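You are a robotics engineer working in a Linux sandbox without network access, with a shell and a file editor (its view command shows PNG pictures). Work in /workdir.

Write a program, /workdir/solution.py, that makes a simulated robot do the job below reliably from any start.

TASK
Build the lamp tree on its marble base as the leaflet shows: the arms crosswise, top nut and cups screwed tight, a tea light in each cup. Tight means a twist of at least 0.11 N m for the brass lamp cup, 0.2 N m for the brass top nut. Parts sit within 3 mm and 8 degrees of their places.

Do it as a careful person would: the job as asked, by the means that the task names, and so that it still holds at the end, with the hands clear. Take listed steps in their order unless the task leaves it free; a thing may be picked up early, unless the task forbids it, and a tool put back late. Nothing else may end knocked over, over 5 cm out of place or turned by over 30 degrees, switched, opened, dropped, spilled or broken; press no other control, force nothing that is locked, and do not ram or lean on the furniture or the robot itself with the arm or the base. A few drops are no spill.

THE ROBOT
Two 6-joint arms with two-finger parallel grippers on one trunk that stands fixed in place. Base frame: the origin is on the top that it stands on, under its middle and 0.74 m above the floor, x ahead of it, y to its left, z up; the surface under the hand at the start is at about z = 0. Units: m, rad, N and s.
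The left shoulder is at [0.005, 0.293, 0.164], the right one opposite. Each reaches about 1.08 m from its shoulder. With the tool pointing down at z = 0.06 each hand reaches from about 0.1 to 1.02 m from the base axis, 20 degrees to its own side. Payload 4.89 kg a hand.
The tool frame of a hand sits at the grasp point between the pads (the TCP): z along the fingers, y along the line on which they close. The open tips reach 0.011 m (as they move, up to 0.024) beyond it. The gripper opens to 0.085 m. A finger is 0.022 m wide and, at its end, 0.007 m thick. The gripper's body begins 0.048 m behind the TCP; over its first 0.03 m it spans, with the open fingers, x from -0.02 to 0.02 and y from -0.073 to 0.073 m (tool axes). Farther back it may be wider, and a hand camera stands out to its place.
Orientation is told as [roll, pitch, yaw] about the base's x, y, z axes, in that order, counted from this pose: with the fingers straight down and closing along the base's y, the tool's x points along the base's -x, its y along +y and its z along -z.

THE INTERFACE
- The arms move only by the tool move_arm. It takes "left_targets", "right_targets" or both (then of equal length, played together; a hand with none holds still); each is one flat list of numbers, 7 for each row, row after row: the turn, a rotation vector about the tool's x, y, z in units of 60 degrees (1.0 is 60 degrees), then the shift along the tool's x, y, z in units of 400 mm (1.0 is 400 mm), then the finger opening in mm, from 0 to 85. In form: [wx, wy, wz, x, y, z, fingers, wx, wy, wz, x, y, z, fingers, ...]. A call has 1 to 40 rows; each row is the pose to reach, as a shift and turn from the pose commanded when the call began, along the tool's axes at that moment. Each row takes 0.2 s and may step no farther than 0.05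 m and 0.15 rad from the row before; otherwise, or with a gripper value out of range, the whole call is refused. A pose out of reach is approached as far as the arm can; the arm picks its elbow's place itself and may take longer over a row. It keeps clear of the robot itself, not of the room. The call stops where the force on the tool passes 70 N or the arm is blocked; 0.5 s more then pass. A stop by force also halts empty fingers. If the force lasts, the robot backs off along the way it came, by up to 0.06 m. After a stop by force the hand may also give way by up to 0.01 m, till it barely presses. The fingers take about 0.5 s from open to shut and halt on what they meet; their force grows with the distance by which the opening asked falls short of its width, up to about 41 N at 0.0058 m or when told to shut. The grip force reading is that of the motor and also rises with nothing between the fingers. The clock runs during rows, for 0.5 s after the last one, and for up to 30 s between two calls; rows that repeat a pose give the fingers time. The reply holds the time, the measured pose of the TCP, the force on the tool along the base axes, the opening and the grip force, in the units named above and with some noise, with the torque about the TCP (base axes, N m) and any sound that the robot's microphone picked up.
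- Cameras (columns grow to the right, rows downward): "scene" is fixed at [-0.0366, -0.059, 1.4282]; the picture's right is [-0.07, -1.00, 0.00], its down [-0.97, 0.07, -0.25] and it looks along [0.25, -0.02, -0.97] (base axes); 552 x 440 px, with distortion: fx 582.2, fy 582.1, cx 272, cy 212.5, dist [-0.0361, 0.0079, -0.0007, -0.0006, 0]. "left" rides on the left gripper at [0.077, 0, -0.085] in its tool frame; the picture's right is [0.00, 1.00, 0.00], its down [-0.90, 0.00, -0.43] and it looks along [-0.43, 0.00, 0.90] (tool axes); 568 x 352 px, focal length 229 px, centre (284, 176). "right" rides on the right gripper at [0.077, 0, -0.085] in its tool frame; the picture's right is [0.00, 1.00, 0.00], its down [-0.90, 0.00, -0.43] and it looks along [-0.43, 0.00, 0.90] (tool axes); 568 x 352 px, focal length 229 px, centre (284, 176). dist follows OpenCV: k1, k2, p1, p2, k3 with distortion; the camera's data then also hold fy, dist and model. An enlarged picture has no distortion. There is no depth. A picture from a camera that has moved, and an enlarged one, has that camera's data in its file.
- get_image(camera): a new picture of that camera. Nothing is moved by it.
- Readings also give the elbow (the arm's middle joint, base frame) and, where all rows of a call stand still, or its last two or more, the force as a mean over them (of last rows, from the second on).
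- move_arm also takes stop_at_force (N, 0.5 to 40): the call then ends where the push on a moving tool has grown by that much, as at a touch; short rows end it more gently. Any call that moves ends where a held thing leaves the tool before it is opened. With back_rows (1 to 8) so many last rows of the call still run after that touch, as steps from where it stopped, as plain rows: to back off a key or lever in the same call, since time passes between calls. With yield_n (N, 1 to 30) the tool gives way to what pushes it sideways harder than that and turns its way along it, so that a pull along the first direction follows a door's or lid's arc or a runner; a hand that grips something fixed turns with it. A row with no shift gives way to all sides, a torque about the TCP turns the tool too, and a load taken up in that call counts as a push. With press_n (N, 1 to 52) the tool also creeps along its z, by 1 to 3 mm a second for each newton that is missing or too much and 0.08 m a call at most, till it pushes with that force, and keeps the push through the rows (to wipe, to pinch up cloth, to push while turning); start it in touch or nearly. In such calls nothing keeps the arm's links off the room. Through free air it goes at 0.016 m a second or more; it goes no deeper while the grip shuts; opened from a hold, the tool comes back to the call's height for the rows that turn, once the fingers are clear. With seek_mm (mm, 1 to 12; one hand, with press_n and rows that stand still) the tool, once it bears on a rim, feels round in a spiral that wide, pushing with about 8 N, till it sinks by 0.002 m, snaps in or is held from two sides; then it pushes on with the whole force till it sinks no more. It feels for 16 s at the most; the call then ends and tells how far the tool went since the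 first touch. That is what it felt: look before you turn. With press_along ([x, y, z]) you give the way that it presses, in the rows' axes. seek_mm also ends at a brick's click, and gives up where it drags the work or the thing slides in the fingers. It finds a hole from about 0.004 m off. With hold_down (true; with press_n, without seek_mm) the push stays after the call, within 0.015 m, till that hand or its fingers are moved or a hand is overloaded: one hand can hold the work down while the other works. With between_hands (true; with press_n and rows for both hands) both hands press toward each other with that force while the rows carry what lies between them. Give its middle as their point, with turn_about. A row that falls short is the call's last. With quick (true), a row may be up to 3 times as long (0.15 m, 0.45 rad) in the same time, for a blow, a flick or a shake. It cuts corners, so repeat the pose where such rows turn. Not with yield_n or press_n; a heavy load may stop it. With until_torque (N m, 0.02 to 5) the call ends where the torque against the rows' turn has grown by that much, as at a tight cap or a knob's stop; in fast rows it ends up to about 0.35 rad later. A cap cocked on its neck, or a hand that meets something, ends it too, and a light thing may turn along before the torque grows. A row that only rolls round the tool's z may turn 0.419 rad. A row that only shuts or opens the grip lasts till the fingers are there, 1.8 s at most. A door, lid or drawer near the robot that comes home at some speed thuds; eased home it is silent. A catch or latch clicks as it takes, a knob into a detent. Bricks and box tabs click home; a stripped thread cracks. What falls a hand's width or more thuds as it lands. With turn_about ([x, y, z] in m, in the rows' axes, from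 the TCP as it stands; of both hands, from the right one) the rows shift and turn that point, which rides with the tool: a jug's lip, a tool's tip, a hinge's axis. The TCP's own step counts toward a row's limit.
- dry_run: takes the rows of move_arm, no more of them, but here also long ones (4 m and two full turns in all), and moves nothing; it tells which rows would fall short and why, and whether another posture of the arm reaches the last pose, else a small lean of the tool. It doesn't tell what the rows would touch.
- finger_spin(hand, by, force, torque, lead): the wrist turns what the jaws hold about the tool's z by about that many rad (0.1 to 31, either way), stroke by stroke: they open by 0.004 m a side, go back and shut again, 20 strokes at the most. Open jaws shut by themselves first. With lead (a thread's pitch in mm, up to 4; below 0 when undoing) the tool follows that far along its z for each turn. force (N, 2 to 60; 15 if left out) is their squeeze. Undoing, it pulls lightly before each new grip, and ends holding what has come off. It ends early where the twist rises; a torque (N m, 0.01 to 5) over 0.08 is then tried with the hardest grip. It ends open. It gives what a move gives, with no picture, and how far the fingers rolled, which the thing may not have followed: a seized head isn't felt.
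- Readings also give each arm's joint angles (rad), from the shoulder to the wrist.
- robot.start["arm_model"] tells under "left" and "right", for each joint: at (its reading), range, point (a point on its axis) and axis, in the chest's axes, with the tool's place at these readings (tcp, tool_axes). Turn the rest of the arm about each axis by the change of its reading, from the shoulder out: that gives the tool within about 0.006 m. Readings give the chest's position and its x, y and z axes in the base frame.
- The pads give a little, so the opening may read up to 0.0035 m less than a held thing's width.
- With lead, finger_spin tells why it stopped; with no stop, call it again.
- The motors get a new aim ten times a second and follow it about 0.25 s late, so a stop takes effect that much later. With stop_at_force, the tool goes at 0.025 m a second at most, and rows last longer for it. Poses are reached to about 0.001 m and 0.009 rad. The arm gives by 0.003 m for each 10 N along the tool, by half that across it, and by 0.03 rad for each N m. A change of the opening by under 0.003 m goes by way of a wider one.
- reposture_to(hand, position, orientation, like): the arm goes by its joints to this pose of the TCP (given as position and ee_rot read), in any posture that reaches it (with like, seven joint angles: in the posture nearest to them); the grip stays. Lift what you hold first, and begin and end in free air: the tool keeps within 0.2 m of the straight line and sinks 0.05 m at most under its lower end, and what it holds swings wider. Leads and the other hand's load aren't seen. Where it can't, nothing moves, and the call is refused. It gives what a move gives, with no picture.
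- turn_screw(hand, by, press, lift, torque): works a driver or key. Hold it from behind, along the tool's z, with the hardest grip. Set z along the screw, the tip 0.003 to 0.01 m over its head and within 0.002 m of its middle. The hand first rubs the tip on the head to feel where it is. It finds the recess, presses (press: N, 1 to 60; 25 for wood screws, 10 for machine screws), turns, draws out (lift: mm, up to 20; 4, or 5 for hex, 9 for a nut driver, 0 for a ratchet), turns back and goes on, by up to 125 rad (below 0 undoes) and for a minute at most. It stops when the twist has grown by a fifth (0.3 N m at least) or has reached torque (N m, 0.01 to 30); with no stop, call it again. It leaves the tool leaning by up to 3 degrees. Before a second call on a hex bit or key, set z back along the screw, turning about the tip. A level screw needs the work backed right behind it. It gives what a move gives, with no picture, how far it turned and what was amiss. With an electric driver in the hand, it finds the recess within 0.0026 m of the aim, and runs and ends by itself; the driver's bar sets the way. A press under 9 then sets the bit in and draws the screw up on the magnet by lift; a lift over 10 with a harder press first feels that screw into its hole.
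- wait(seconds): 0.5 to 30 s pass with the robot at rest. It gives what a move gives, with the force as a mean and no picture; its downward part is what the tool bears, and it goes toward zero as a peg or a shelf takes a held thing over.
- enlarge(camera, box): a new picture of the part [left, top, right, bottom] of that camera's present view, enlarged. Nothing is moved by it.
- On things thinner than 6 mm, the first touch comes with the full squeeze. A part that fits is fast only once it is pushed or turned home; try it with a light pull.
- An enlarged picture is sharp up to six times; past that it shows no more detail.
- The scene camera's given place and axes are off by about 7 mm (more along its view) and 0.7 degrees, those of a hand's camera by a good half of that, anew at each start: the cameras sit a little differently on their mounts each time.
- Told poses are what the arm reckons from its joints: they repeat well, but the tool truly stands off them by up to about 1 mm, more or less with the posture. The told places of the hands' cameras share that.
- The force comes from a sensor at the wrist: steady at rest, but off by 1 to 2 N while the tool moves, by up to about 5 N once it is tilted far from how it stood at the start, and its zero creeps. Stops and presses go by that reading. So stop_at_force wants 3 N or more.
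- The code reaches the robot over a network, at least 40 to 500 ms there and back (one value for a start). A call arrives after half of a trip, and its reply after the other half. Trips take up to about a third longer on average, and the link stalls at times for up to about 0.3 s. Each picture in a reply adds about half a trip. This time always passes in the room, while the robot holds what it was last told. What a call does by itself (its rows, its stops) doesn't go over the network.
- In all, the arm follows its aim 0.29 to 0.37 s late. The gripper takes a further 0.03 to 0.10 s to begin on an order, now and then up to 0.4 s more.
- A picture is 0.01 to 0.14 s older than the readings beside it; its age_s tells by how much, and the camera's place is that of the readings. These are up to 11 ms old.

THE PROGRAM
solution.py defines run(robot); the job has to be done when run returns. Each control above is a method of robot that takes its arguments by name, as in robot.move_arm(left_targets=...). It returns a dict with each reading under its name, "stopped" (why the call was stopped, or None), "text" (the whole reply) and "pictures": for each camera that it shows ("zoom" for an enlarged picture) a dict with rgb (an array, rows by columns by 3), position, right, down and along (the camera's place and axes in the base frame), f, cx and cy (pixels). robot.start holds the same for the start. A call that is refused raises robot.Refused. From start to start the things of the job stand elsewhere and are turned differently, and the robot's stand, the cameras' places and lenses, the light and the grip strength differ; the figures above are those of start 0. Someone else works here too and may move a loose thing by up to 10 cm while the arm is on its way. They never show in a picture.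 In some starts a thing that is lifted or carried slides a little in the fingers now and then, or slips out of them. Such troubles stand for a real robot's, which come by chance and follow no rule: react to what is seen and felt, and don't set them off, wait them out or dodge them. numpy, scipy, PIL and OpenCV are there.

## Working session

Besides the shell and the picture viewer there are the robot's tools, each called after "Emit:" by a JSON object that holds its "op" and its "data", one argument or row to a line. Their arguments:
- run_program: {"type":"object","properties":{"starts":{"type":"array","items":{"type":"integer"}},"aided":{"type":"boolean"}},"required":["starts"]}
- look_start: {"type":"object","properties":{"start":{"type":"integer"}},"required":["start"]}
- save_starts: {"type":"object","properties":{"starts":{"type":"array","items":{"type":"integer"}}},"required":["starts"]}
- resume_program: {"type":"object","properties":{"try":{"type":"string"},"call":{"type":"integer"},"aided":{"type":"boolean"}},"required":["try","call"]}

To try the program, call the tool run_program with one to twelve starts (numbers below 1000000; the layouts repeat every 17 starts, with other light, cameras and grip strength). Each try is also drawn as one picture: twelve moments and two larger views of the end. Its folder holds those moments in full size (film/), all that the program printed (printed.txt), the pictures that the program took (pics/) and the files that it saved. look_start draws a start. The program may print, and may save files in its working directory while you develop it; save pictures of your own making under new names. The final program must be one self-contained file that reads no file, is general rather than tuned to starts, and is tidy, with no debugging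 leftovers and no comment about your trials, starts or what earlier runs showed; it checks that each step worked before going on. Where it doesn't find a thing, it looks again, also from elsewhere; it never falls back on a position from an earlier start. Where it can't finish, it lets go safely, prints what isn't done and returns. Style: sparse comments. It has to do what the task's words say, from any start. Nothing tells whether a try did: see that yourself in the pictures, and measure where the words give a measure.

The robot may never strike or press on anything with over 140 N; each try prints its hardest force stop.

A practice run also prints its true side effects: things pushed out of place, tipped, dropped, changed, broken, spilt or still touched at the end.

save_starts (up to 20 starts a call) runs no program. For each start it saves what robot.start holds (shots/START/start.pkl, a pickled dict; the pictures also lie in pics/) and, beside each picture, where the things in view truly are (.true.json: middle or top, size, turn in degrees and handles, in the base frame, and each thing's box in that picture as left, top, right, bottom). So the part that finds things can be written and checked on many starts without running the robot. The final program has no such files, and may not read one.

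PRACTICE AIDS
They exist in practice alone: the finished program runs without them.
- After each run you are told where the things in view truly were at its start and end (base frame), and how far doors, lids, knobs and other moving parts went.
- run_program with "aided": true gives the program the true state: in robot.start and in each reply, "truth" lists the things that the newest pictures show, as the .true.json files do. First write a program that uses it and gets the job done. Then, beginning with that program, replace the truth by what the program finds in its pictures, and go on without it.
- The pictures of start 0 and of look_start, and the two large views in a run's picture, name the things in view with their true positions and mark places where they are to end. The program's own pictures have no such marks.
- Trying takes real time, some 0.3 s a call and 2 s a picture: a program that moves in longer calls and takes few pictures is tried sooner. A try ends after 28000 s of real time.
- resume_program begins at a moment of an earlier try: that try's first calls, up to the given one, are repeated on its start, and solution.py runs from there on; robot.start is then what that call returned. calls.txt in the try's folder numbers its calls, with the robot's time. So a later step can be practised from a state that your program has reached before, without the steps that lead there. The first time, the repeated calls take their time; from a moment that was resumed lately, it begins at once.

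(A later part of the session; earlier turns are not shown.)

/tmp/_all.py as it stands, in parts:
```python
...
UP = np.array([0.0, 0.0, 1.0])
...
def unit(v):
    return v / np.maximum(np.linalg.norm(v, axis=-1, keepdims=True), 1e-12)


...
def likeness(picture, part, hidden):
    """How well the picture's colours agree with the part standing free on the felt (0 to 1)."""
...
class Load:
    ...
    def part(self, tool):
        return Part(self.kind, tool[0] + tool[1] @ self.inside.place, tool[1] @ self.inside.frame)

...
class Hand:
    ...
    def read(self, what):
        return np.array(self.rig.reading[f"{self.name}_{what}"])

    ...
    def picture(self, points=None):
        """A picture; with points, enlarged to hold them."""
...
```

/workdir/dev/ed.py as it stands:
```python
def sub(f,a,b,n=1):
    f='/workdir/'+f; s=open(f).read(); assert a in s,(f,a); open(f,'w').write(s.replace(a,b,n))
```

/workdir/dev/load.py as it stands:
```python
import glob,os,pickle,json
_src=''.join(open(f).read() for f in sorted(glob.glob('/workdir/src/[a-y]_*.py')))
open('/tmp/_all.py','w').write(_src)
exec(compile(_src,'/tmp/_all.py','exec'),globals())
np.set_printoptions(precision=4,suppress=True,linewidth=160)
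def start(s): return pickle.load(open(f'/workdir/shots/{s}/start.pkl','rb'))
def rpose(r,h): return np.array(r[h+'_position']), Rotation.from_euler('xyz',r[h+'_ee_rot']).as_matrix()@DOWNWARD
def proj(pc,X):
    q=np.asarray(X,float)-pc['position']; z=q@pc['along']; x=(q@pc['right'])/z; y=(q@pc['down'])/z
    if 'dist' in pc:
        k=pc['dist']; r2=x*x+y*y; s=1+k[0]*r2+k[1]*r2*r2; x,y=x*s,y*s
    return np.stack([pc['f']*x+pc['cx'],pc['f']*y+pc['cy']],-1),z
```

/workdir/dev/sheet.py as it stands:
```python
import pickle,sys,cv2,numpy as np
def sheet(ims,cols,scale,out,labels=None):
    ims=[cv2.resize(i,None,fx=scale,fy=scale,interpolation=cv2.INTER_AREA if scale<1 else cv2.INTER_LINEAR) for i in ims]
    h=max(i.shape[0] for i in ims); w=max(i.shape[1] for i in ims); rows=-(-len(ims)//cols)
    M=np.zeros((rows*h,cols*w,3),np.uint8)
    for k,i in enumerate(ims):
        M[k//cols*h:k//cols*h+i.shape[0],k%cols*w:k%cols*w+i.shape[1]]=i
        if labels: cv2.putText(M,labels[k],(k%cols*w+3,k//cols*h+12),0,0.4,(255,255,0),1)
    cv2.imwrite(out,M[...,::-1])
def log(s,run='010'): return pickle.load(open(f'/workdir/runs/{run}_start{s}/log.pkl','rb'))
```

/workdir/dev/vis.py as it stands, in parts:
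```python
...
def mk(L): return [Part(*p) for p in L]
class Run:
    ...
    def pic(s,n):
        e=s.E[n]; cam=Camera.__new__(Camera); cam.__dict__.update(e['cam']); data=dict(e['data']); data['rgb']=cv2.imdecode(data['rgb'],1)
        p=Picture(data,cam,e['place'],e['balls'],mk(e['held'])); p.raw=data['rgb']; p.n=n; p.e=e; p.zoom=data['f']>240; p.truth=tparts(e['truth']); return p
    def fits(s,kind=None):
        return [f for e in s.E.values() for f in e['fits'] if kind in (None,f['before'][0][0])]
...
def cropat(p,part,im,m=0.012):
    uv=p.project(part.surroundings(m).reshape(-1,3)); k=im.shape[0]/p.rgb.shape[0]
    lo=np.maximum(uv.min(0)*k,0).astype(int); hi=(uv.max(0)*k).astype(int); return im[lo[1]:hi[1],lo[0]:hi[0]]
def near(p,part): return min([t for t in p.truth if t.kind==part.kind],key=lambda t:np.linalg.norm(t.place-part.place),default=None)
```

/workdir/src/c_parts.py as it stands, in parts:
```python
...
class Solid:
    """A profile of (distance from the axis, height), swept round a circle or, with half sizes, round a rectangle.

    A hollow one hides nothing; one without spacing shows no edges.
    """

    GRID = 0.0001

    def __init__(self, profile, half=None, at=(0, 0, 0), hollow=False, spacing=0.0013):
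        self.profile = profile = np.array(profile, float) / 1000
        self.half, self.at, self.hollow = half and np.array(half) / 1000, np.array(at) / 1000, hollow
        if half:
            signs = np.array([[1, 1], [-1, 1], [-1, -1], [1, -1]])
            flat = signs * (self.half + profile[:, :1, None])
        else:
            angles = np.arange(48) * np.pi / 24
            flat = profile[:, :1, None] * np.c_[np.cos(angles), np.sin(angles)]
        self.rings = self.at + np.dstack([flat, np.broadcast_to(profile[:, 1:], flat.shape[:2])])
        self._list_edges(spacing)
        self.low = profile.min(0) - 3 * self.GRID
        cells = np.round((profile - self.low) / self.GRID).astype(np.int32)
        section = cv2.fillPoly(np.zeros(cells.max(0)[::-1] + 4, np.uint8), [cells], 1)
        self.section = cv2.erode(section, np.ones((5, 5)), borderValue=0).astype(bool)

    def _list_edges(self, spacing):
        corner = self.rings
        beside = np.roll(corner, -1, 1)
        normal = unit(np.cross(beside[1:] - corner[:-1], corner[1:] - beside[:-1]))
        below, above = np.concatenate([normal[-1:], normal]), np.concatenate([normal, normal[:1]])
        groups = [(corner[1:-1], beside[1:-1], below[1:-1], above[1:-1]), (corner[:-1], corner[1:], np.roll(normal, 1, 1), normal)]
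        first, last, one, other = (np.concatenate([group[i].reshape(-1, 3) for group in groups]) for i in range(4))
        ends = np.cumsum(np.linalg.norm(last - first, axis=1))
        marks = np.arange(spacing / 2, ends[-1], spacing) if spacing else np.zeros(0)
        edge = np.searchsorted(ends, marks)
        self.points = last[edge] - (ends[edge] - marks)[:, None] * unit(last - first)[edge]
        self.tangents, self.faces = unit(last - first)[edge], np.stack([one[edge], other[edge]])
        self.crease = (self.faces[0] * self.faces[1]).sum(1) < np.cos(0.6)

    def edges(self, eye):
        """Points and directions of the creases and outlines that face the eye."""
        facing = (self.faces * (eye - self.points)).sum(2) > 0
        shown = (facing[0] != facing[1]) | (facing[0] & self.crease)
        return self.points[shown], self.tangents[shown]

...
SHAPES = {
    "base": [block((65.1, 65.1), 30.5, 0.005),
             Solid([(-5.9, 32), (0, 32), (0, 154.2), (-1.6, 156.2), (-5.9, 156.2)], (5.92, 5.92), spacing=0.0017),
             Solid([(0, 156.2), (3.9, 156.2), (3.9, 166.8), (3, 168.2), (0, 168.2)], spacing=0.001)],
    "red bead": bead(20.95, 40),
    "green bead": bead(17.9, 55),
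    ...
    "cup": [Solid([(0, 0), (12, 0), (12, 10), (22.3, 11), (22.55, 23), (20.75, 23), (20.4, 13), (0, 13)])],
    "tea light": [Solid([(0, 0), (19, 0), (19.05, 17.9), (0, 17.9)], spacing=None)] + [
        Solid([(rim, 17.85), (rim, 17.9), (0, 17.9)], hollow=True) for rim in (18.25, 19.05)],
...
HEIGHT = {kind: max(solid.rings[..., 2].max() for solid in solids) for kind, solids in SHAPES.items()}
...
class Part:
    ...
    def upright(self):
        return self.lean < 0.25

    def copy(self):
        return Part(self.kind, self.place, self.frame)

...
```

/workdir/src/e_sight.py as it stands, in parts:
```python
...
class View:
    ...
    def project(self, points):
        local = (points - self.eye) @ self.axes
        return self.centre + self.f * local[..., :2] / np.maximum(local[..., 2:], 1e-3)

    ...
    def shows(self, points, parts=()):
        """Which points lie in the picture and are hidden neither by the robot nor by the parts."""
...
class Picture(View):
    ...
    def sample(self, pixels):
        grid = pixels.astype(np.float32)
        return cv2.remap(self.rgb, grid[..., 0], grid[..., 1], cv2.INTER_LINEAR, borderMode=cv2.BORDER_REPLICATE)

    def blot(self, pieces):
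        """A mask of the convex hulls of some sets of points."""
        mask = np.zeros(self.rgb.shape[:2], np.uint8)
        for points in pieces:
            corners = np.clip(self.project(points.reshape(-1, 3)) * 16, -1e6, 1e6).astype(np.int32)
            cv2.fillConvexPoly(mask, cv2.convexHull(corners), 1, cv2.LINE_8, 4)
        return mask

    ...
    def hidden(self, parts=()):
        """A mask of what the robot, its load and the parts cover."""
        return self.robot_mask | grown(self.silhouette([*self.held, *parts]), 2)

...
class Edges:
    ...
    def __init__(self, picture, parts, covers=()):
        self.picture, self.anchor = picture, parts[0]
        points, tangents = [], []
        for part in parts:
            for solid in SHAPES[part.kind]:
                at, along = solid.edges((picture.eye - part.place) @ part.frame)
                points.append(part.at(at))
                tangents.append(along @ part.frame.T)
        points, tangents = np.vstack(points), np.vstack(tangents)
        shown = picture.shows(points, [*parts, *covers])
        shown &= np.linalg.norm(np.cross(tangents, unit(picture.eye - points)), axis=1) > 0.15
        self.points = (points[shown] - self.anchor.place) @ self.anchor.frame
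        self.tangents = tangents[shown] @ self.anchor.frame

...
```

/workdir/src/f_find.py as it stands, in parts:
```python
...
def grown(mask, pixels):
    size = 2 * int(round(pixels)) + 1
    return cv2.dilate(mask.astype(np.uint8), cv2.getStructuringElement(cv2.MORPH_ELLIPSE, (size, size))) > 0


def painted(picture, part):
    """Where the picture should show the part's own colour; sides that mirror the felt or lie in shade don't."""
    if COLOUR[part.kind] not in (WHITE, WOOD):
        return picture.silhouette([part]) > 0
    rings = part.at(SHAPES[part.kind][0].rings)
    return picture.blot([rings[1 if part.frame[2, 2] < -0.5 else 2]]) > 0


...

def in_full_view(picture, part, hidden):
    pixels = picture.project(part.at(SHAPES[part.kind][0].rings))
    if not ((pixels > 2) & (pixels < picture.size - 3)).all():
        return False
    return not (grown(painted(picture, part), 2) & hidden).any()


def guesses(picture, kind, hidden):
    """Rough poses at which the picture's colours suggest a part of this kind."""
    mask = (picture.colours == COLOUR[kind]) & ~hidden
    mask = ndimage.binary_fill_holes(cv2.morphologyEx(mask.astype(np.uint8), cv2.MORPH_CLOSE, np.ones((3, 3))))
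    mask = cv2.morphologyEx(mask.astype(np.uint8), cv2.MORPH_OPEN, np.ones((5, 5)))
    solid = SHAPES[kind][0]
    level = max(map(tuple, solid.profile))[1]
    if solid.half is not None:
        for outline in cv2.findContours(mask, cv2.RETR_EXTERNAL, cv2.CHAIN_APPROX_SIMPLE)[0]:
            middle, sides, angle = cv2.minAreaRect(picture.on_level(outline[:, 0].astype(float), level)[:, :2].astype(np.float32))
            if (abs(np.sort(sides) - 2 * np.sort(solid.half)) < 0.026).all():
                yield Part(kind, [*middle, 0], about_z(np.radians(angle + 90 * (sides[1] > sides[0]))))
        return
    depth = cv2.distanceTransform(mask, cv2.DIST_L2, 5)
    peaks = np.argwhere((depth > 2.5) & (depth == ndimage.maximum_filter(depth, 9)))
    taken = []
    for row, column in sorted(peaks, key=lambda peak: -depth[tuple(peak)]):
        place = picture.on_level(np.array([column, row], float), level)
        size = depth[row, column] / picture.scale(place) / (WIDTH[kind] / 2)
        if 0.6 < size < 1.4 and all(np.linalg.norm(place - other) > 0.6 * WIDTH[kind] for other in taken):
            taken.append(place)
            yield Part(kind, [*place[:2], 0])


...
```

Emit:
{"op": "run_program", "data": {
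  "starts": [0,5,8],
  "aided": true
}}

```text
start 0: the program ran to its end; ended at 709 s after 420 calls; force stops 0; side effects: none; picture: runs/025_start0/film.png
truly, at the start (base frame, m): marble lamp base middle [0.24, 0.041, 0.084], turned 9.0 degrees; red bead middle [0.455, -0.113, 0.02], turned -78.0 degrees; long lamp arm middle [0.466, 0.266, 0.012], turned -96.0 degrees; tea light middle [0.325, -0.443, 0.009], turned -79.0 degrees; tea light middle [0.291, -0.11, 0.009], turned -174.0 degrees; green bead middle [0.407, 0.076, 0.028], turned 136.0 degrees; short lamp arm middle [0.33, 0.224, 0.012], turned 8.0 degrees; tea light middle [0.531, -0.337, 0.009], turned 42.0 degrees; tea light middle [0.413, -0.194, 0.009], turned 24.0 degrees; brass lamp cup middle [0.408, -0.399, 0.012], turned 79.0 degrees; brass lamp cup middle [0.273, -0.2, 0.012], turned 55.0 degrees; brass lamp cup middle [0.297, -0.286, 0.012], turned 93.0 degrees; brass lamp cup middle [0.404, -0.026, 0.012], turned 145.0 degrees; brass top nut middle [0.493, 0.067, 0.023], turned -28.0 degrees; lamp tree leaflet middle [0.635, 0.0, 0.133], turned -90.0 degrees
truly, at the end (base frame, m): marble lamp base middle [0.24, 0.041, 0.084], turned 9.0 degrees; red bead middle [0.466, -0.163, 0.021], turned -7.0 degrees; long lamp arm middle [0.466, 0.266, 0.012], turned -96.0 degrees; tea light middle [0.325, -0.443, 0.009], turned -79.0 degrees; tea light middle [0.445, -0.301, 0.009], turned -3.0 degrees; green bead middle [0.379, 0.071, 0.018], turned -60.0 degrees; short lamp arm middle [0.33, 0.224, 0.012], turned 8.0 degrees; tea light middle [0.531, -0.337, 0.009], turned 42.0 degrees; tea light middle [0.378, -0.179, 0.019], turned -127.0 degrees; brass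 lamp cup middle [0.408, -0.399, 0.012], turned 79.0 degrees; brass lamp cup middle [0.225, -0.125, 0.012], turned 71.0 degrees; brass lamp cup middle [0.324, -0.176, 0.012], turned 71.0 degrees; brass lamp cup middle [0.36, -0.09, 0.012], turned 157.0 degrees; brass top nut middle [0.544, 0.268, 0.011], turned -42.0 degrees; lamp tree leaflet middle [0.635, 0.0, 0.133], turned -90.0 degrees
truly, parts that move: painted swivel lid turns from 0 (shut) to 135 (open) degrees: 130 at the start, 130 to 130 on the way, 130 at the end

start 5: the program ran to its end; ended at 654 s after 401 calls; force stops 0; side effects: none; picture: runs/025_start5/film.png
truly, at the start (base frame, m): marble lamp base middle [0.278, 0.026, 0.084], turned 91.0 degrees; red bead middle [0.146, 0.096, 0.02], turned 6.0 degrees; long lamp arm middle [0.447, 0.188, 0.012], turned 98.0 degrees; tea light middle [0.082, -0.095, 0.009], turned -25.0 degrees; tea light middle [0.18, -0.236, 0.009], turned -104.0 degrees; green bead middle [0.397, -0.072, 0.028], turned 120.0 degrees; short lamp arm middle [0.36, 0.243, 0.012], turned 87.0 degrees; tea light middle [0.449, -0.288, 0.009], turned 37.0 degrees; tea light middle [0.228, -0.125, 0.009], turned 81.0 degrees; brass lamp cup middle [0.368, -0.286, 0.012], turned 166.0 degrees; brass lamp cup middle [0.595, -0.338, 0.012], turned -69.0 degrees; brass lamp cup middle [0.351, -0.149, 0.012], turned 129.0 degrees; brass lamp cup middle [0.254, -0.209, 0.012], turned -81.0 degrees; brass top nut middle [0.294, 0.297, 0.023], turned -116.0 degrees; lamp tree leaflet middle [0.632, -0.001, 0.133], turned -89.0 degrees
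truly, at the end (base frame, m): marble lamp base middle [0.278, 0.026, 0.084], turned 91.0 degrees; red bead middle [0.283, 0.172, 0.021], turned 180.0 degrees; long lamp arm middle [0.447, 0.188, 0.012], turned 98.0 degrees; tea light middle [0.277, -0.106, 0.019], turned 52.0 degrees; tea light middle [0.18, -0.236, 0.009], turned -104.0 degrees; green bead middle [0.399, 0.001, 0.018], turned 164.0 degrees; short lamp arm middle [0.36, 0.243, 0.012], turned 87.0 degrees; tea light middle [0.449, -0.288, 0.009], turned 37.0 degrees; tea light middle [0.32, -0.375, 0.009], turned 67.0 degrees; brass lamp cup middle [0.369, -0.286, 0.012], turned 170.0 degrees; brass lamp cup middle [0.595, -0.338, 0.012], turned -69.0 degrees; brass lamp cup middle [0.404, -0.164, 0.012], turned -47.0 degrees; brass lamp cup middle [0.271, -0.15, 0.012], turned 33.0 degrees; brass top nut middle [0.319, 0.36, 0.011], turned 56.0 degrees; lamp tree leaflet middle [0.632, -0.001, 0.133], turned -89.0 degrees
truly, parts that move: painted swivel lid turns from 0 (shut) to 135 (open) degrees: 130 at the start, 130 to 130 on the way, 130 at the end

start 8: the program ran to its end; ended at 606 s after 347 calls; force stops 0; side effects: none; picture: runs/025_start8/film.png
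truly, at the start (base frame, m): marble lamp base middle [0.281, -0.019, 0.084], turned -54.0 degrees; red bead middle [0.14, 0.134, 0.02], turned -137.0 degrees; long lamp arm middle [0.409, 0.159, 0.012], turned -86.0 degrees; tea light middle [0.233, -0.363, 0.009], turned 130.0 degrees; tea light middle [0.133, -0.202, 0.009], turned 156.0 degrees; green bead middle [0.063, 0.222, 0.028], turned -23.0 degrees; short lamp arm middle [0.319, 0.223, 0.012], turned -77.0 degrees; tea light middle [0.525, -0.348, 0.009], turned 115.0 degrees; tea light middle [0.42, -0.048, 0.009], turned 41.0 degrees; brass lamp cup middle [0.121, 0.031, 0.012], turned 126.0 degrees; brass lamp cup middle [0.397, -0.196, 0.012], turned 120.0 degrees; brass lamp cup middle [0.353, -0.383, 0.012], turned 7.0 degrees; brass lamp cup middle [0.36, -0.275, 0.012], turned 173.0 degrees; brass top nut middle [0.212, 0.361, 0.023], turned 115.0 degrees; lamp tree leaflet middle [0.583, -0.084, 0.133], turned -91.0 degrees
truly, at the end (base frame, m): marble lamp base middle [0.281, -0.019, 0.084], turned -54.0 degrees; red bead middle [0.233, 0.223, 0.021], turned -105.0 degrees; long lamp arm middle [0.409, 0.159, 0.012], turned -86.0 degrees; tea light middle [0.278, -0.33, 0.019], turned -105.0 degrees; tea light middle [0.303, -0.212, 0.019], turned -157.0 degrees; green bead middle [0.4, 0.327, 0.018], turned -97.0 degrees; short lamp arm middle [0.319, 0.223, 0.012], turned -77.0 degrees; tea light middle [0.525, -0.348, 0.009], turned 115.0 degrees; tea light middle [0.42, -0.048, 0.009], turned 41.0 degrees; brass lamp cup middle [0.229, 0.133, 0.012], turned -140.0 degrees; brass lamp cup middle [0.358, -0.134, 0.012], turned 84.0 degrees; brass lamp cup middle [0.353, -0.383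, 0.012], turned 7.0 degrees; brass lamp cup middle [0.423, -0.327, 0.012], turned 168.0 degrees; brass top nut middle [0.212, 0.361, 0.023], turned 115.0 degrees; lamp tree leaflet middle [0.583, -0.084, 0.133], turned -91.0 degrees
truly, parts that move: painted swivel lid turns from 0 (shut) to 135 (open) degrees: 130 at the start, 130 to 130 on the way, 130 at the end
```

```bash
cd /workdir; for s in 0 5 8; do grep -E "TOPPLE|TROUBLE|grip|inspect|-> lower|MARK" runs/025_start$s/trace.txt | cut -c1-140; grep "T toppled" runs/025_start$s/trace.txt | grep -v "'tilt': 0," | cut -c1-400; done
```

```text
[  81.9 c64 p31] TOPPLE tea light 2 0.011875365341292401
[ 108.3 c80 p33] grip 0.0373
[ 123.0 c87 p34] inspect True
[ 140.1 c97 p34]   -> lower -0.002
[ 166.2 c109 p35] grip 0.0375
[ 185.1 c117 p36] inspect False
[ 212.1 c135 p36]   -> lower 0.003
[ 223.9 c141 p38] TOPPLE tea light 1 0.011797505500531312
[ 256.0 c156 p40] grip 0.038
[ 271.7 c164 p41] inspect True
[ 289.5 c175 p41]   -> lower -0.001
[ 301.2 c181 p43] TOPPLE cup 1 0.011940256755861021
[ 325.9 c196 p45] grip 0.0453
[ 332.5 c200 p46] inspect True
[ 345.1 c206 p46]   -> lower -0.0
[ 356.6 c212 p48] TOPPLE cup 2 0.011785316739291318
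[ 383.9 c226 p50] grip 0.0455
[ 390.6 c230 p51] inspect True
[ 404.9 c238 p51]   -> lower -0.0
[ 430.5 c249 p52] grip 0.0
[ 431.9 c250 p52] TROUBLE the cup slipped out of the fingers
[ 440.3 c253 p52] TOPPLE red bead 1 0.01184630517882047
[ 468.6 c271 p54] grip 0.0412
[ 475.2 c275 p55] inspect True
[ 488.2 c281 p55]   -> lower -0.001
[ 499.8 c287 p57] TOPPLE green bead 1 0.01190508864341993
[ 523.7 c300 p59] grip 0.0357
[ 530.1 c304 p60] inspect True
[ 549.5 c316 p60]   -> lower -0.0
[ 561.0 c322 p62] TOPPLE top nut 1 0.011044972551904937
[ 579.2 c333 p64] grip 0.0269
[ 591.0 c339 p65] inspect True
[ 607.7 c349 p65]   -> lower 0.0
[ 619.6 c355 p67] TOPPLE cup 1 0.01170928533537164
[ 639.4 c367 p69] grip 0.0449
[ 645.4 c371 p70] inspect True
[ 657.8 c377 p70]   -> lower -0.0
[ 669.4 c384 p73] MARK
[ 669.4 c384 p73]    T toppled {'name': 'red bead', 'centre': [0.466, -0.163, 0.021], 'size': [0.042, 0.042, 0.04], 'yaw': -7.0, 'tilt': 68, 'foot_top_z': [-0.014, 0.055]}
[ 669.4 c384 p73]    T toppled {'name': 'tea light', 'centre': [0.445, -0.301, 0.009], 'size': [0.038, 0.038, 0.018], 'yaw': -3.0, 'tilt': 180, 'foot_top_z': [0.0, 0.018]}
[ 669.4 c384 p73]    T toppled {'name': 'green bead', 'centre': [0.379, 0.071, 0.018], 'size': [0.036, 0.036, 0.055], 'yaw': -60.0, 'tilt': 97, 'foot_top_z': [-0.003, 0.039]}
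[ 669.4 c384 p73]    T toppled {'name': 'tea light', 'centre': [0.378, -0.179, 0.019], 'size': [0.038, 0.038, 0.018], 'yaw': -127.0, 'tilt': 90, 'foot_top_z': [-0.004, 0.042]}
[ 669.4 c384 p73]    T toppled {'name': 'brass top nut', 'centre': [0.544, 0.268, 0.011], 'size': [0.027, 0.027, 0.046], 'yaw': -42.0, 'tilt': 102, 'foot_top_z': [-0.01, 0.033]}
[  76.1 c64 p32] TOPPLE tea light 2 0.011827459042555517
[ 100.9 c80 p34] grip 0.0374
[ 107.2 c84 p35] inspect True
[ 119.3 c90 p35]   -> lower -0.0
[ 146.1 c104 p36] grip 0.0374
[ 160.2 c111 p37] inspect False
[ 171.8 c117 p37]   -> lower 0.001
[ 183.2 c123 p39] TOPPLE tea light 1 0.011718477193734632
[ 218.3 c143 p41] grip 0.0381
[ 236.8 c152 p42] inspect True
[ 250.7 c160 p42]   -> lower 0.001
[ 262.1 c166 p44] TOPPLE cup 1 0.01185118935550918
[ 289.0 c181 p46] grip 0.0451
[ 302.7 c188 p47] inspect True
[ 314.6 c194 p47]   -> lower 0.0
[ 325.8 c200 p49] TOPPLE cup 2 0.011771169473405412
[ 344.3 c211 p51] grip 0.0455
[ 357.0 c218 p52] inspect True
[ 368.6 c224 p52]   -> lower 0.001
[ 402.0 c244 p53] grip 0.0
[ 403.4 c245 p53] TROUBLE the cup slipped out of the fingers
[ 410.4 c248 p53] TOPPLE red bead 1 0.011775739506855506
[ 441.6 c267 p55] grip 0.0413
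[ 455.7 c274 p56] inspect True
[ 468.0 c280 p56]   -> lower -0.0
[ 479.3 c286 p58] TOPPLE green bead 1 0.011913057913659552
[ 500.2 c298 p60] grip 0.0357
[ 506.5 c302 p61] inspect True
[ 520.8 c310 p61]   -> lower -0.001
[ 532.4 c316 p63] TOPPLE top nut 1 0.011694961951094951
[ 550.0 c327 p65] grip 0.0269
[ 556.3 c331 p66] inspect True
[ 566.2 c335 p66]   -> lower -0.0
[ 577.9 c341 p68] TOPPLE cup 1 0.011713991851846363
[ 603.0 c356 p70] grip 0.0451
[ 605.0 c357 p70] TROUBLE the cup slipped out of the fingers
[ 615.7 c361 p71] MARK
[ 615.7 c361 p71]    T toppled {'name': 'red bead', 'centre': [0.283, 0.172, 0.021], 'size': [0.042, 0.042, 0.04], 'yaw': 180.0, 'tilt': 68, 'foot_top_z': [-0.006, 0.048]}
[ 615.7 c361 p71]    T toppled {'name': 'tea light', 'centre': [0.277, -0.106, 0.019], 'size': [0.038, 0.038, 0.018], 'yaw': 52.0, 'tilt': 90, 'foot_top_z': [-0.006, 0.044]}
[ 615.7 c361 p71]    T toppled {'name': 'green bead', 'centre': [0.399, 0.001, 0.018], 'size': [0.036, 0.036, 0.055], 'yaw': 164.0, 'tilt': 83, 'foot_top_z': [-0.009, 0.045]}
[ 615.7 c361 p71]    T toppled {'name': 'tea light', 'centre': [0.32, -0.375, 0.009], 'size': [0.038, 0.038, 0.018], 'yaw': 67.0, 'tilt': 180, 'foot_top_z': [0.0, 0.018]}
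[ 615.7 c361 p71]    T toppled {'name': 'brass top nut', 'centre': [0.319, 0.36, 0.011], 'size': [0.027, 0.027, 0.046], 'yaw': 56.0, 'tilt': 102, 'foot_top_z': [-0.009, 0.031]}
[  77.2 c54 p26] TOPPLE tea light 2 0.011707431351953712
[ 107.7 c70 p29] grip 0.0376
[ 120.2 c77 p30] inspect True
[ 138.4 c87 p30]   -> lower -0.001
[ 158.8 c95 p31] TROUBLE the right hand met something on its way down
[ 170.1 c97 p31] TOPPLE tea light 1 0.011619536646950689
[ 186.7 c108 p33] grip 0.0376
[ 197.8 c114 p34] inspect True
[ 213.6 c122 p34]   -> lower -0.001
[ 225.7 c128 p36] TOPPLE cup 1 0.01179915893861956
[ 245.8 c139 p38] grip 0.0456
[ 252.6 c143 p39] inspect True
[ 268.0 c151 p39]   -> lower 0.0
[ 279.9 c157 p41] TOPPLE cup 2 0.011770124932197853
[ 311.2 c174 p43] grip 0.0456
[ 322.5 c180 p44] inspect True
[ 337.8 c188 p44]   -> lower 0.001
[ 354.2 c194 p44] TROUBLE the right arm has no clear way
[ 356.8 c196 p44] TOPPLE red bead 1 0.011751944329506712
[ 381.0 c211 p46] grip 0.0413
[ 391.5 c217 p47] inspect True
[ 408.2 c226 p47]   -> lower -0.001
[ 420.0 c232 p49] TOPPLE green bead 1 0.011636755595309344
[ 445.7 c248 p51] grip 0.0352
[ 456.1 c254 p52] inspect True
[ 472.6 c263 p52]   -> lower -0.0
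[ 484.4 c269 p54] TOPPLE top nut 1 -0.001451966273693373
[ 484.4 c269 p54] TOPPLE cup 1 0.011725974668754177
[ 517.4 c287 p56] grip 0.0451
[ 522.7 c291 p57] inspect True
[ 533.7 c295 p57]   -> lower -0.0
[ 545.6 c302 p60] MARK
[ 545.6 c302 p60]    T toppled {'name': 'red bead', 'centre': [0.233, 0.223, 0.021], 'size': [0.042, 0.042, 0.04], 'yaw': -105.0, 'tilt': 68, 'foot_top_z': [-0.014, 0.056]}
[ 545.6 c302 p60]    T toppled {'name': 'tea light', 'centre': [0.278, -0.33, 0.019], 'size': [0.038, 0.038, 0.018], 'yaw': -105.0, 'tilt': 90, 'foot_top_z': [-0.008, 0.046]}
[ 545.6 c302 p60]    T toppled {'name': 'tea light', 'centre': [0.303, -0.212, 0.019], 'size': [0.038, 0.038, 0.018], 'yaw': -157.0, 'tilt': 90, 'foot_top_z': [-0.008, 0.046]}
[ 545.6 c302 p60]    T toppled {'name': 'green bead', 'centre': [0.4, 0.327, 0.018], 'size': [0.036, 0.036, 0.055], 'yaw': -97.0, 'tilt': 97, 'foot_top_z': [-0.009, 0.045]}
```

```bash
cd /workdir && cat > /tmp/v2.py <<'E'
exec(open('/workdir/dev/vis.py').read())
import re
ims=[];lab=[]
for s,mark in ((0,73),(5,71),(8,60)):
    r=Run(f'025_start{s}')
    for n in r.E:
        if n>mark:
            p=r.pic(n)
            if p.zoom:
                h,w=p.raw.shape[:2]; ims.append(cv2.resize(p.raw[:,(w-h)//2:(w+h)//2],(160,160),interpolation=cv2.INTER_AREA)); lab.append(f'{s}:{n}')
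print(len(ims)); sheet(ims[:80],10,1,'/tmp/v2.png',lab)
E
python /tmp/v2.py
```

```text
52
```

View /tmp/v2.png

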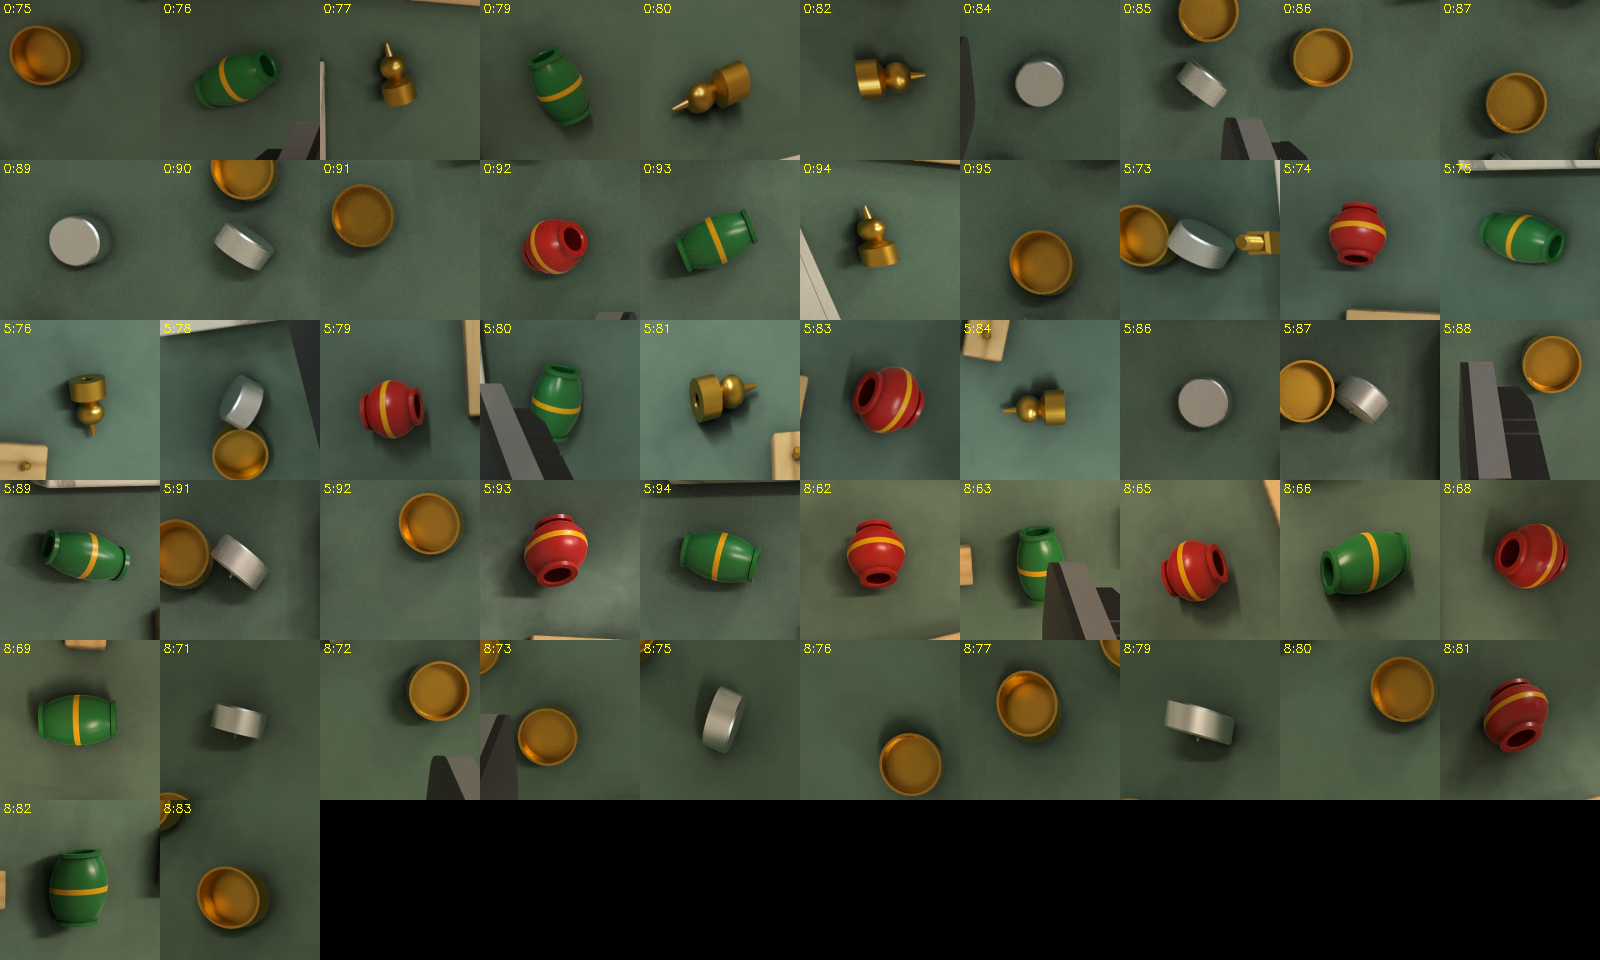

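```bash
cd /workdir && cp -r src /tmp/src_before_topple && cat > /tmp/p1.py <<'E'
exec(open('/workdir/dev/ed.py').read())
sub('src/c_parts.py','''    A hollow one hides nothing; one without spacing shows no edges.
''','''    A hollow one hides nothing; a shiny one mirrors the felt and shows no edges while it stands upright.
''')
sub('src/c_parts.py','hollow=False, spacing=0.0013):','hollow=False, shiny=False, spacing=0.0013):')
sub('src/c_parts.py','''        self.half, self.at, self.hollow = half and np.array(half) / 1000, np.array(at) / 1000, hollow
''','''        self.half, self.at = half and np.array(half) / 1000, np.array(at) / 1000
        self.hollow, self.shiny = hollow, shiny
''')
sub('src/c_parts.py','np.arange(spacing / 2, ends[-1], spacing) if spacing else np.zeros(0)','np.arange(spacing / 2, ends[-1], spacing)')
sub('src/c_parts.py','(0, 17.9)], spacing=None)]','(0, 17.9)], shiny=True)]')
sub('src/c_parts.py','''    def copy(self):
''','''    def flipped(self):
        return Part(self.kind, self.at([0, 0, HEIGHT[self.kind]]), self.frame * [1, -1, -1])

    def copy(self):
''')
sub('src/e_sight.py','''        for part in parts:
            for solid in SHAPES[part.kind]:
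                at, along = solid.edges((picture.eye - part.place) @ part.frame)
''','''        for part in parts:
            for solid in [solid for solid in SHAPES[part.kind] if not (solid.shiny and part.upright)]:
                at, along = solid.edges((picture.eye - part.place) @ part.frame)
''')
sub('src/f_find.py','''    rings = part.at(SHAPES[part.kind][0].rings)
    return picture.blot([rings[1 if part.frame[2, 2] < -0.5 else 2]]) > 0
''','''    points = part.at(SHAPES[part.kind][0].rings)
    heights = points[..., 2]
    return picture.blot([points[heights > heights.max() - 0.2 * np.ptp(heights)]]) > 0
''')
sub('src/f_find.py','''def in_full_view(picture, part, hidden):
    pixels = picture.project(part.at(SHAPES[part.kind][0].rings))
    if not ((pixels > 2) & (pixels < picture.size - 3)).all():
        return False
    return not (grown(painted(picture, part), 2) & hidden).any()


def guesses(picture, kind, hidden):
    """Rough poses at which the picture's colours suggest a part of this kind."""
''','''def shown_share(picture, part, hidden):
    """How much of the part is not covered; 0 unless all of it is within the picture."""
    pixels = picture.project(part.at(SHAPES[part.kind][0].rings))
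    if not ((pixels > 2) & (pixels < picture.size - 3)).all():
        return 0.0
    return 1 - hidden[grown(painted(picture, part), 2)].mean()


def wick_contrast(picture, light):
    """How clearly a tea light's wick stands out from what is to either side of it; None if it is turned away."""
    wick = light.at(np.outer(np.linspace(0.0185, 0.0205, 5), UP))
    wick = wick[picture.shows(wick, [light])]
    if len(wick) < 2:
        return None
    across = unit(np.cross(light.frame[:, 2], picture.eye - light.place))
    shade = np.log(picture.sample(picture.project(wick[:, None] + np.outer(np.arange(-14, 15) / 4000, across))).mean(2) + 10)
    steps = np.array([shade[:, 8:-8] - shade[:, :-16], shade[:, 8:-8] - shade[:, 16:]])
    return max(steps.min(0).max(), -steps.max(0).min())


def guesses(picture, kind, hidden, least):
    """Rough poses at which the picture shows a patch of the kind's colour, at least that share of its width across."""
''')
sub('src/f_find.py','if 0.6 < size < 1.4','if least < size < 1.4')
E
python /tmp/p1.py && cat > /tmp/w1.py <<'E'
exec(open('/workdir/dev/vis.py').read())
out=[]
for name in sorted(glob.glob('/workdir/runs/023_*')):
    r=Run(os.path.basename(name)); v={'find':[],'refine':[]}
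    for f in r.fits('tea light'):
        k={0.012:'find',0.001:'refine'}.get(f['doubt'][0])
        if not k or f['support']<0.6 or f['doubt'][1]!=f['doubt'][0]: continue
        p=r.pic(f['pics'][0]); part=mk(f['after'])[0]; t=near(p,part)
        if t is None or np.linalg.norm(t.place-part.place)>0.005: continue
        c=wick_contrast(p,part); q=part.copy(); q.place=q.place+[0.006,0.003,0]; c0=wick_contrast(p,q)
        v[k].append(f'{c:.3f}/{c0:.3f}')
    print(name[-7:],v)
E
python /tmp/w1.py
```

```text
start20 {'find': [], 'refine': []}
start21 {'find': [], 'refine': []}
start22 {'find': [], 'refine': ['0.596/0.020', '0.416/0.013', '0.246/0.012', '0.243/0.012', '0.494/0.013', '0.243/-0.005', '0.414/0.017']}
start23 {'find': [], 'refine': ['0.633/0.014', '0.309/-0.000', '0.514/0.018', '0.032/0.014', '0.402/0.020']}
start25 {'find': [], 'refine': ['0.450/-0.008', '0.716/-0.000', '0.139/0.005', '0.159/0.002', '0.394/0.003', '0.465/-0.015', '0.400/-0.003']}
start26 {'find': [], 'refine': ['0.332/0.005', '0.458/0.006', '0.401/0.010', '0.616/0.007', '0.315/0.003']}
start27 {'find': [], 'refine': ['0.439/0.010', '0.344/0.006', '0.434/0.005', '0.489/0.005', '0.580/0.003', '0.175/-0.018', '0.207/0.004']}
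start28 {'find': [], 'refine': ['0.358/0.007', '0.362/0.007', '0.547/0.012']}
start30 {'find': [], 'refine': []}
start31 {'find': [], 'refine': ['0.564/0.006', '0.583/0.002', '0.251/0.002', '0.439/0.005', '0.390/0.010', '0.450/-0.013']}
start32 {'find': ['0.305/0.009'], 'refine': ['0.534/0.014', '0.308/0.009', '0.323/0.012', '0.539/0.013', '0.398/0.017']}
start33 {'find': [], 'refine': ['0.621/0.007', '0.559/0.004', '0.439/0.006', '0.286/-0.015', '0.596/0.008', '0.442/0.005', '0.198/-0.007', '0.296/-0.011', '0.415/-0.009']}
```

```bash
cd /workdir && cat > /tmp/w1.py <<'E'
exec(open('/workdir/dev/vis.py').read())
out=[]
for name in sorted(glob.glob('/workdir/runs/02[23]_*')):
    r=Run(os.path.basename(name))
    for f in r.fits('tea light'):
        k={0.012:'find',0.001:'refine'}.get(f['doubt'][0])
        if not k or f['support']<0.6 or f['doubt'][1]!=f['doubt'][0]: continue
        p=r.pic(f['pics'][0]); part=mk(f['after'])[0]
        if likeness(p,part,p.hidden(mk(f['covers'])))<0.6: continue
        c=wick_contrast(p,part); q=part.copy(); q.place=q.place+[0.006,0.003,0]; c0=wick_contrast(p,q)
        if c is not None: out.append((c,c0 or 0,k,name[-7:],p.n,cv2.resize(cropat(p,part,p.raw,0.002),(200,200))))
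out.sort(key=lambda o:o[0]); print(len(out),[round(o[0],3) for o in out[:40]],np.sort([o[1] for o in out])[-10:])
sheet([o[5] for o in out[:21]],7,1,'/tmp/w1.png',[f'{o[0]:.3f} {o[2]} {o[3]} {o[4]}' for o in out])
E
python /tmp/w1.py
```

```text
89 [np.float32(0.032), np.float32(0.139), np.float32(0.159), np.float32(0.159), np.float32(0.173), np.float32(0.175), np.float32(0.197), np.float32(0.198), np.float32(0.202), np.float32(0.207), np.float32(0.213), np.float32(0.243), np.float32(0.243), np.float32(0.246), np.float32(0.251), np.float32(0.251), np.float32(0.266), np.float32(0.274), np.float32(0.278), np.float32(0.286), np.float32(0.293), np.float32(0.296), np.float32(0.302), np.float32(0.304), np.float32(0.305), np.float32(0.308), np.float32(0.308), np.float32(0.309), np.float32(0.315), np.float32(0.323), np.float32(0.326), np.float32(0.332), np.float32(0.344), np.float32(0.358), np.float32(0.362), np.float32(0.366), np.float32(0.366), np.float32(0.366), np.float32(0.375), np.float32(0.39)] [0.0142 0.0143 0.0168 0.017  0.0174 0.0175 0.0189 0.0198 0.0199 0.0297]
```

View /tmp/w1.png

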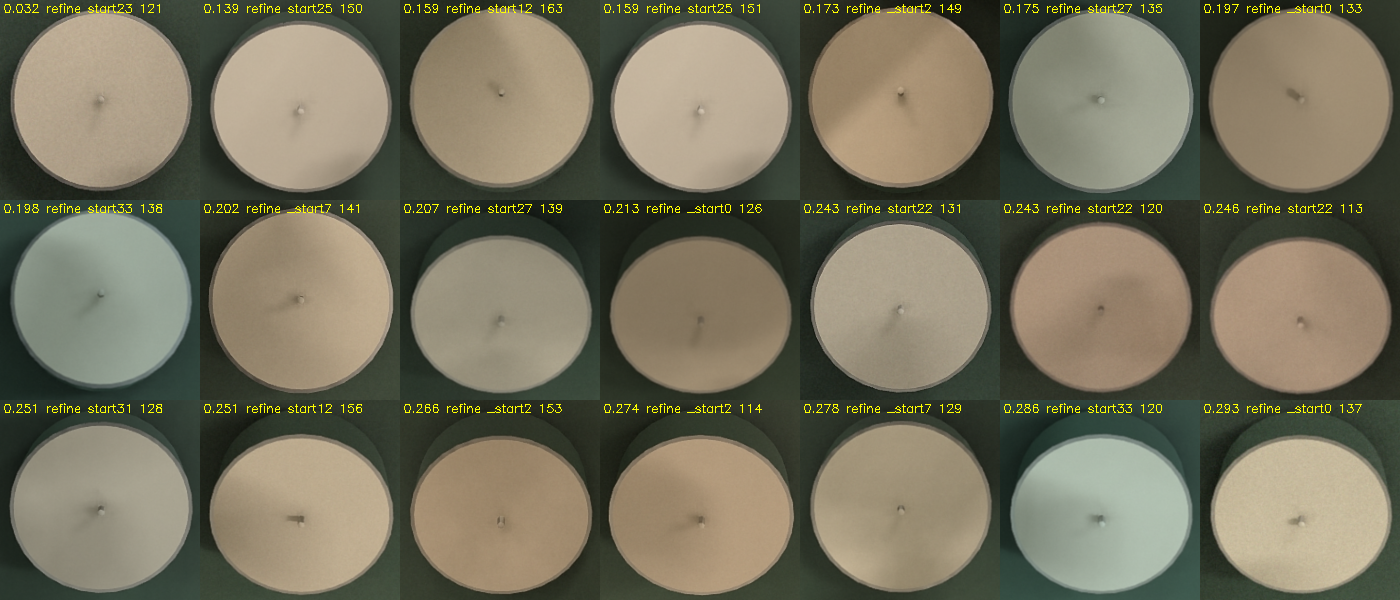

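```bash
cd /workdir && grep -A1 "fit tea light" runs/023_start22/trace.txt | head -20 | cut -c1-170; grep -n "0.012, 0.012\|0.01, 0.01, " runs/023_start22/solution.py
```

```text
[  68.9 c55 p27]   fit tea lightx1 pics[27] sup 0.51 at [ 0.0848 -0.0923  0.0021] moved [-0.5  0.   2.1] err [2.8 2.7 2. ] tilt 0/0.0 0.1s
[  68.9 c55 p27]     match tea light 0.70
[  68.9 c56 p28]   fit tea lightx1 pics[28] sup 0.59 at [ 0.1818 -0.2357 -0.0008] moved [-0.8 -1.2 -0.8] err [ 1.8  0.3 -0.9] tilt 0/0.0 0.1s
[  68.9 c56 p28]     match tea light 0.75
[  68.9 c57 p29]   fit tea lightx1 pics[29] sup 0.51 at [ 0.2301 -0.1233  0.001 ] moved [-0.4 -0.4  1. ] err [2.1 1.7 1. ] tilt 0/0.0 0.1s
[  68.9 c57 p29]     match tea light 0.70
[  68.9 c58 p30]   fit tea lightx1 pics[30] sup 0.32 at [ 0.3245  0.5173 -0.0001] moved [ 2.8 -3.7 -0.1] err [ 96.5 642.3  -0.2] tilt 0/0.0 0.2s
[  68.9 c58 p30]     match tea light 0.04
[  68.9 c59 p31]   fit tea lightx1 pics[31] sup 0.29 at [ 0.3251  0.4504 -0.    ] moved [ 3.1 -1.7 -0. ] err [ 97.1 575.4  -0.1] tilt 0/0.0 0.1s
[  68.9 c59 p31]     match tea light 0.04
[  68.9 c60 p32]   fit tea lightx1 pics[32] sup 0.51 at [ 0.4502 -0.2853  0.0018] moved [0.4 3.9 1.8] err [1.2 1.7 1.7] tilt 0/0.0 0.1s
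[  68.9 c60 p32]     match tea light 0.70
--
[1384.9 c897 p104]   fit tea lightx1 pics[104] sup 0.98 at [ 0.4487 -0.2874  0.0008] moved [-1.5 -2.1  0.8] err [-0.3 -0.4  0.8] tilt 0/0.0 0.1s
[1384.9 c897 p104]     match tea light 0.97
[1384.9 c897 p104]   fit tea lightx1 pics[104] sup 0.99 at [ 0.4491 -0.2874  0.    ] moved [ 0. -0.  0.] err [ 0.1 -0.4 -0. ] tilt 0/0.0 0.1s
[1384.9 c897 p104]     match tea light 0.99
--
[1410.3 c916 p108]   fit tea lightx1 pics[108] sup 0.85 at [ 0.271  -0.0746  0.1392] moved [ 0.4 -0.3  0.5] err [0.1 0.4 0.1] tilt 0/0.5 0.1s
[1410.3 c916 p108]   fit tea lightx1 pics[108] sup 0.85 at [ 0.2709 -0.0746  0.1393] moved [ 0.3 -0.3  0.6] err [-0.   0.4  0.2] tilt 0/0.6 0.1s
687:        if fit([copy], [picture], [0.003, 0.003, 0.005, 0.01, 0.01, 0.02]) > 0.5:
695:    return fit([base], [picture for picture, _ in seen], [0.01, 0.01, 0, 0, 0, 0.05], camera_doubt=[0.008] * 3 + [0.01] * 3)
1158:            found.append((match(zoom, part, [0.012, 0.012, 0.002, 0, 0, 0.06], self.tree + self.loose), part))
```

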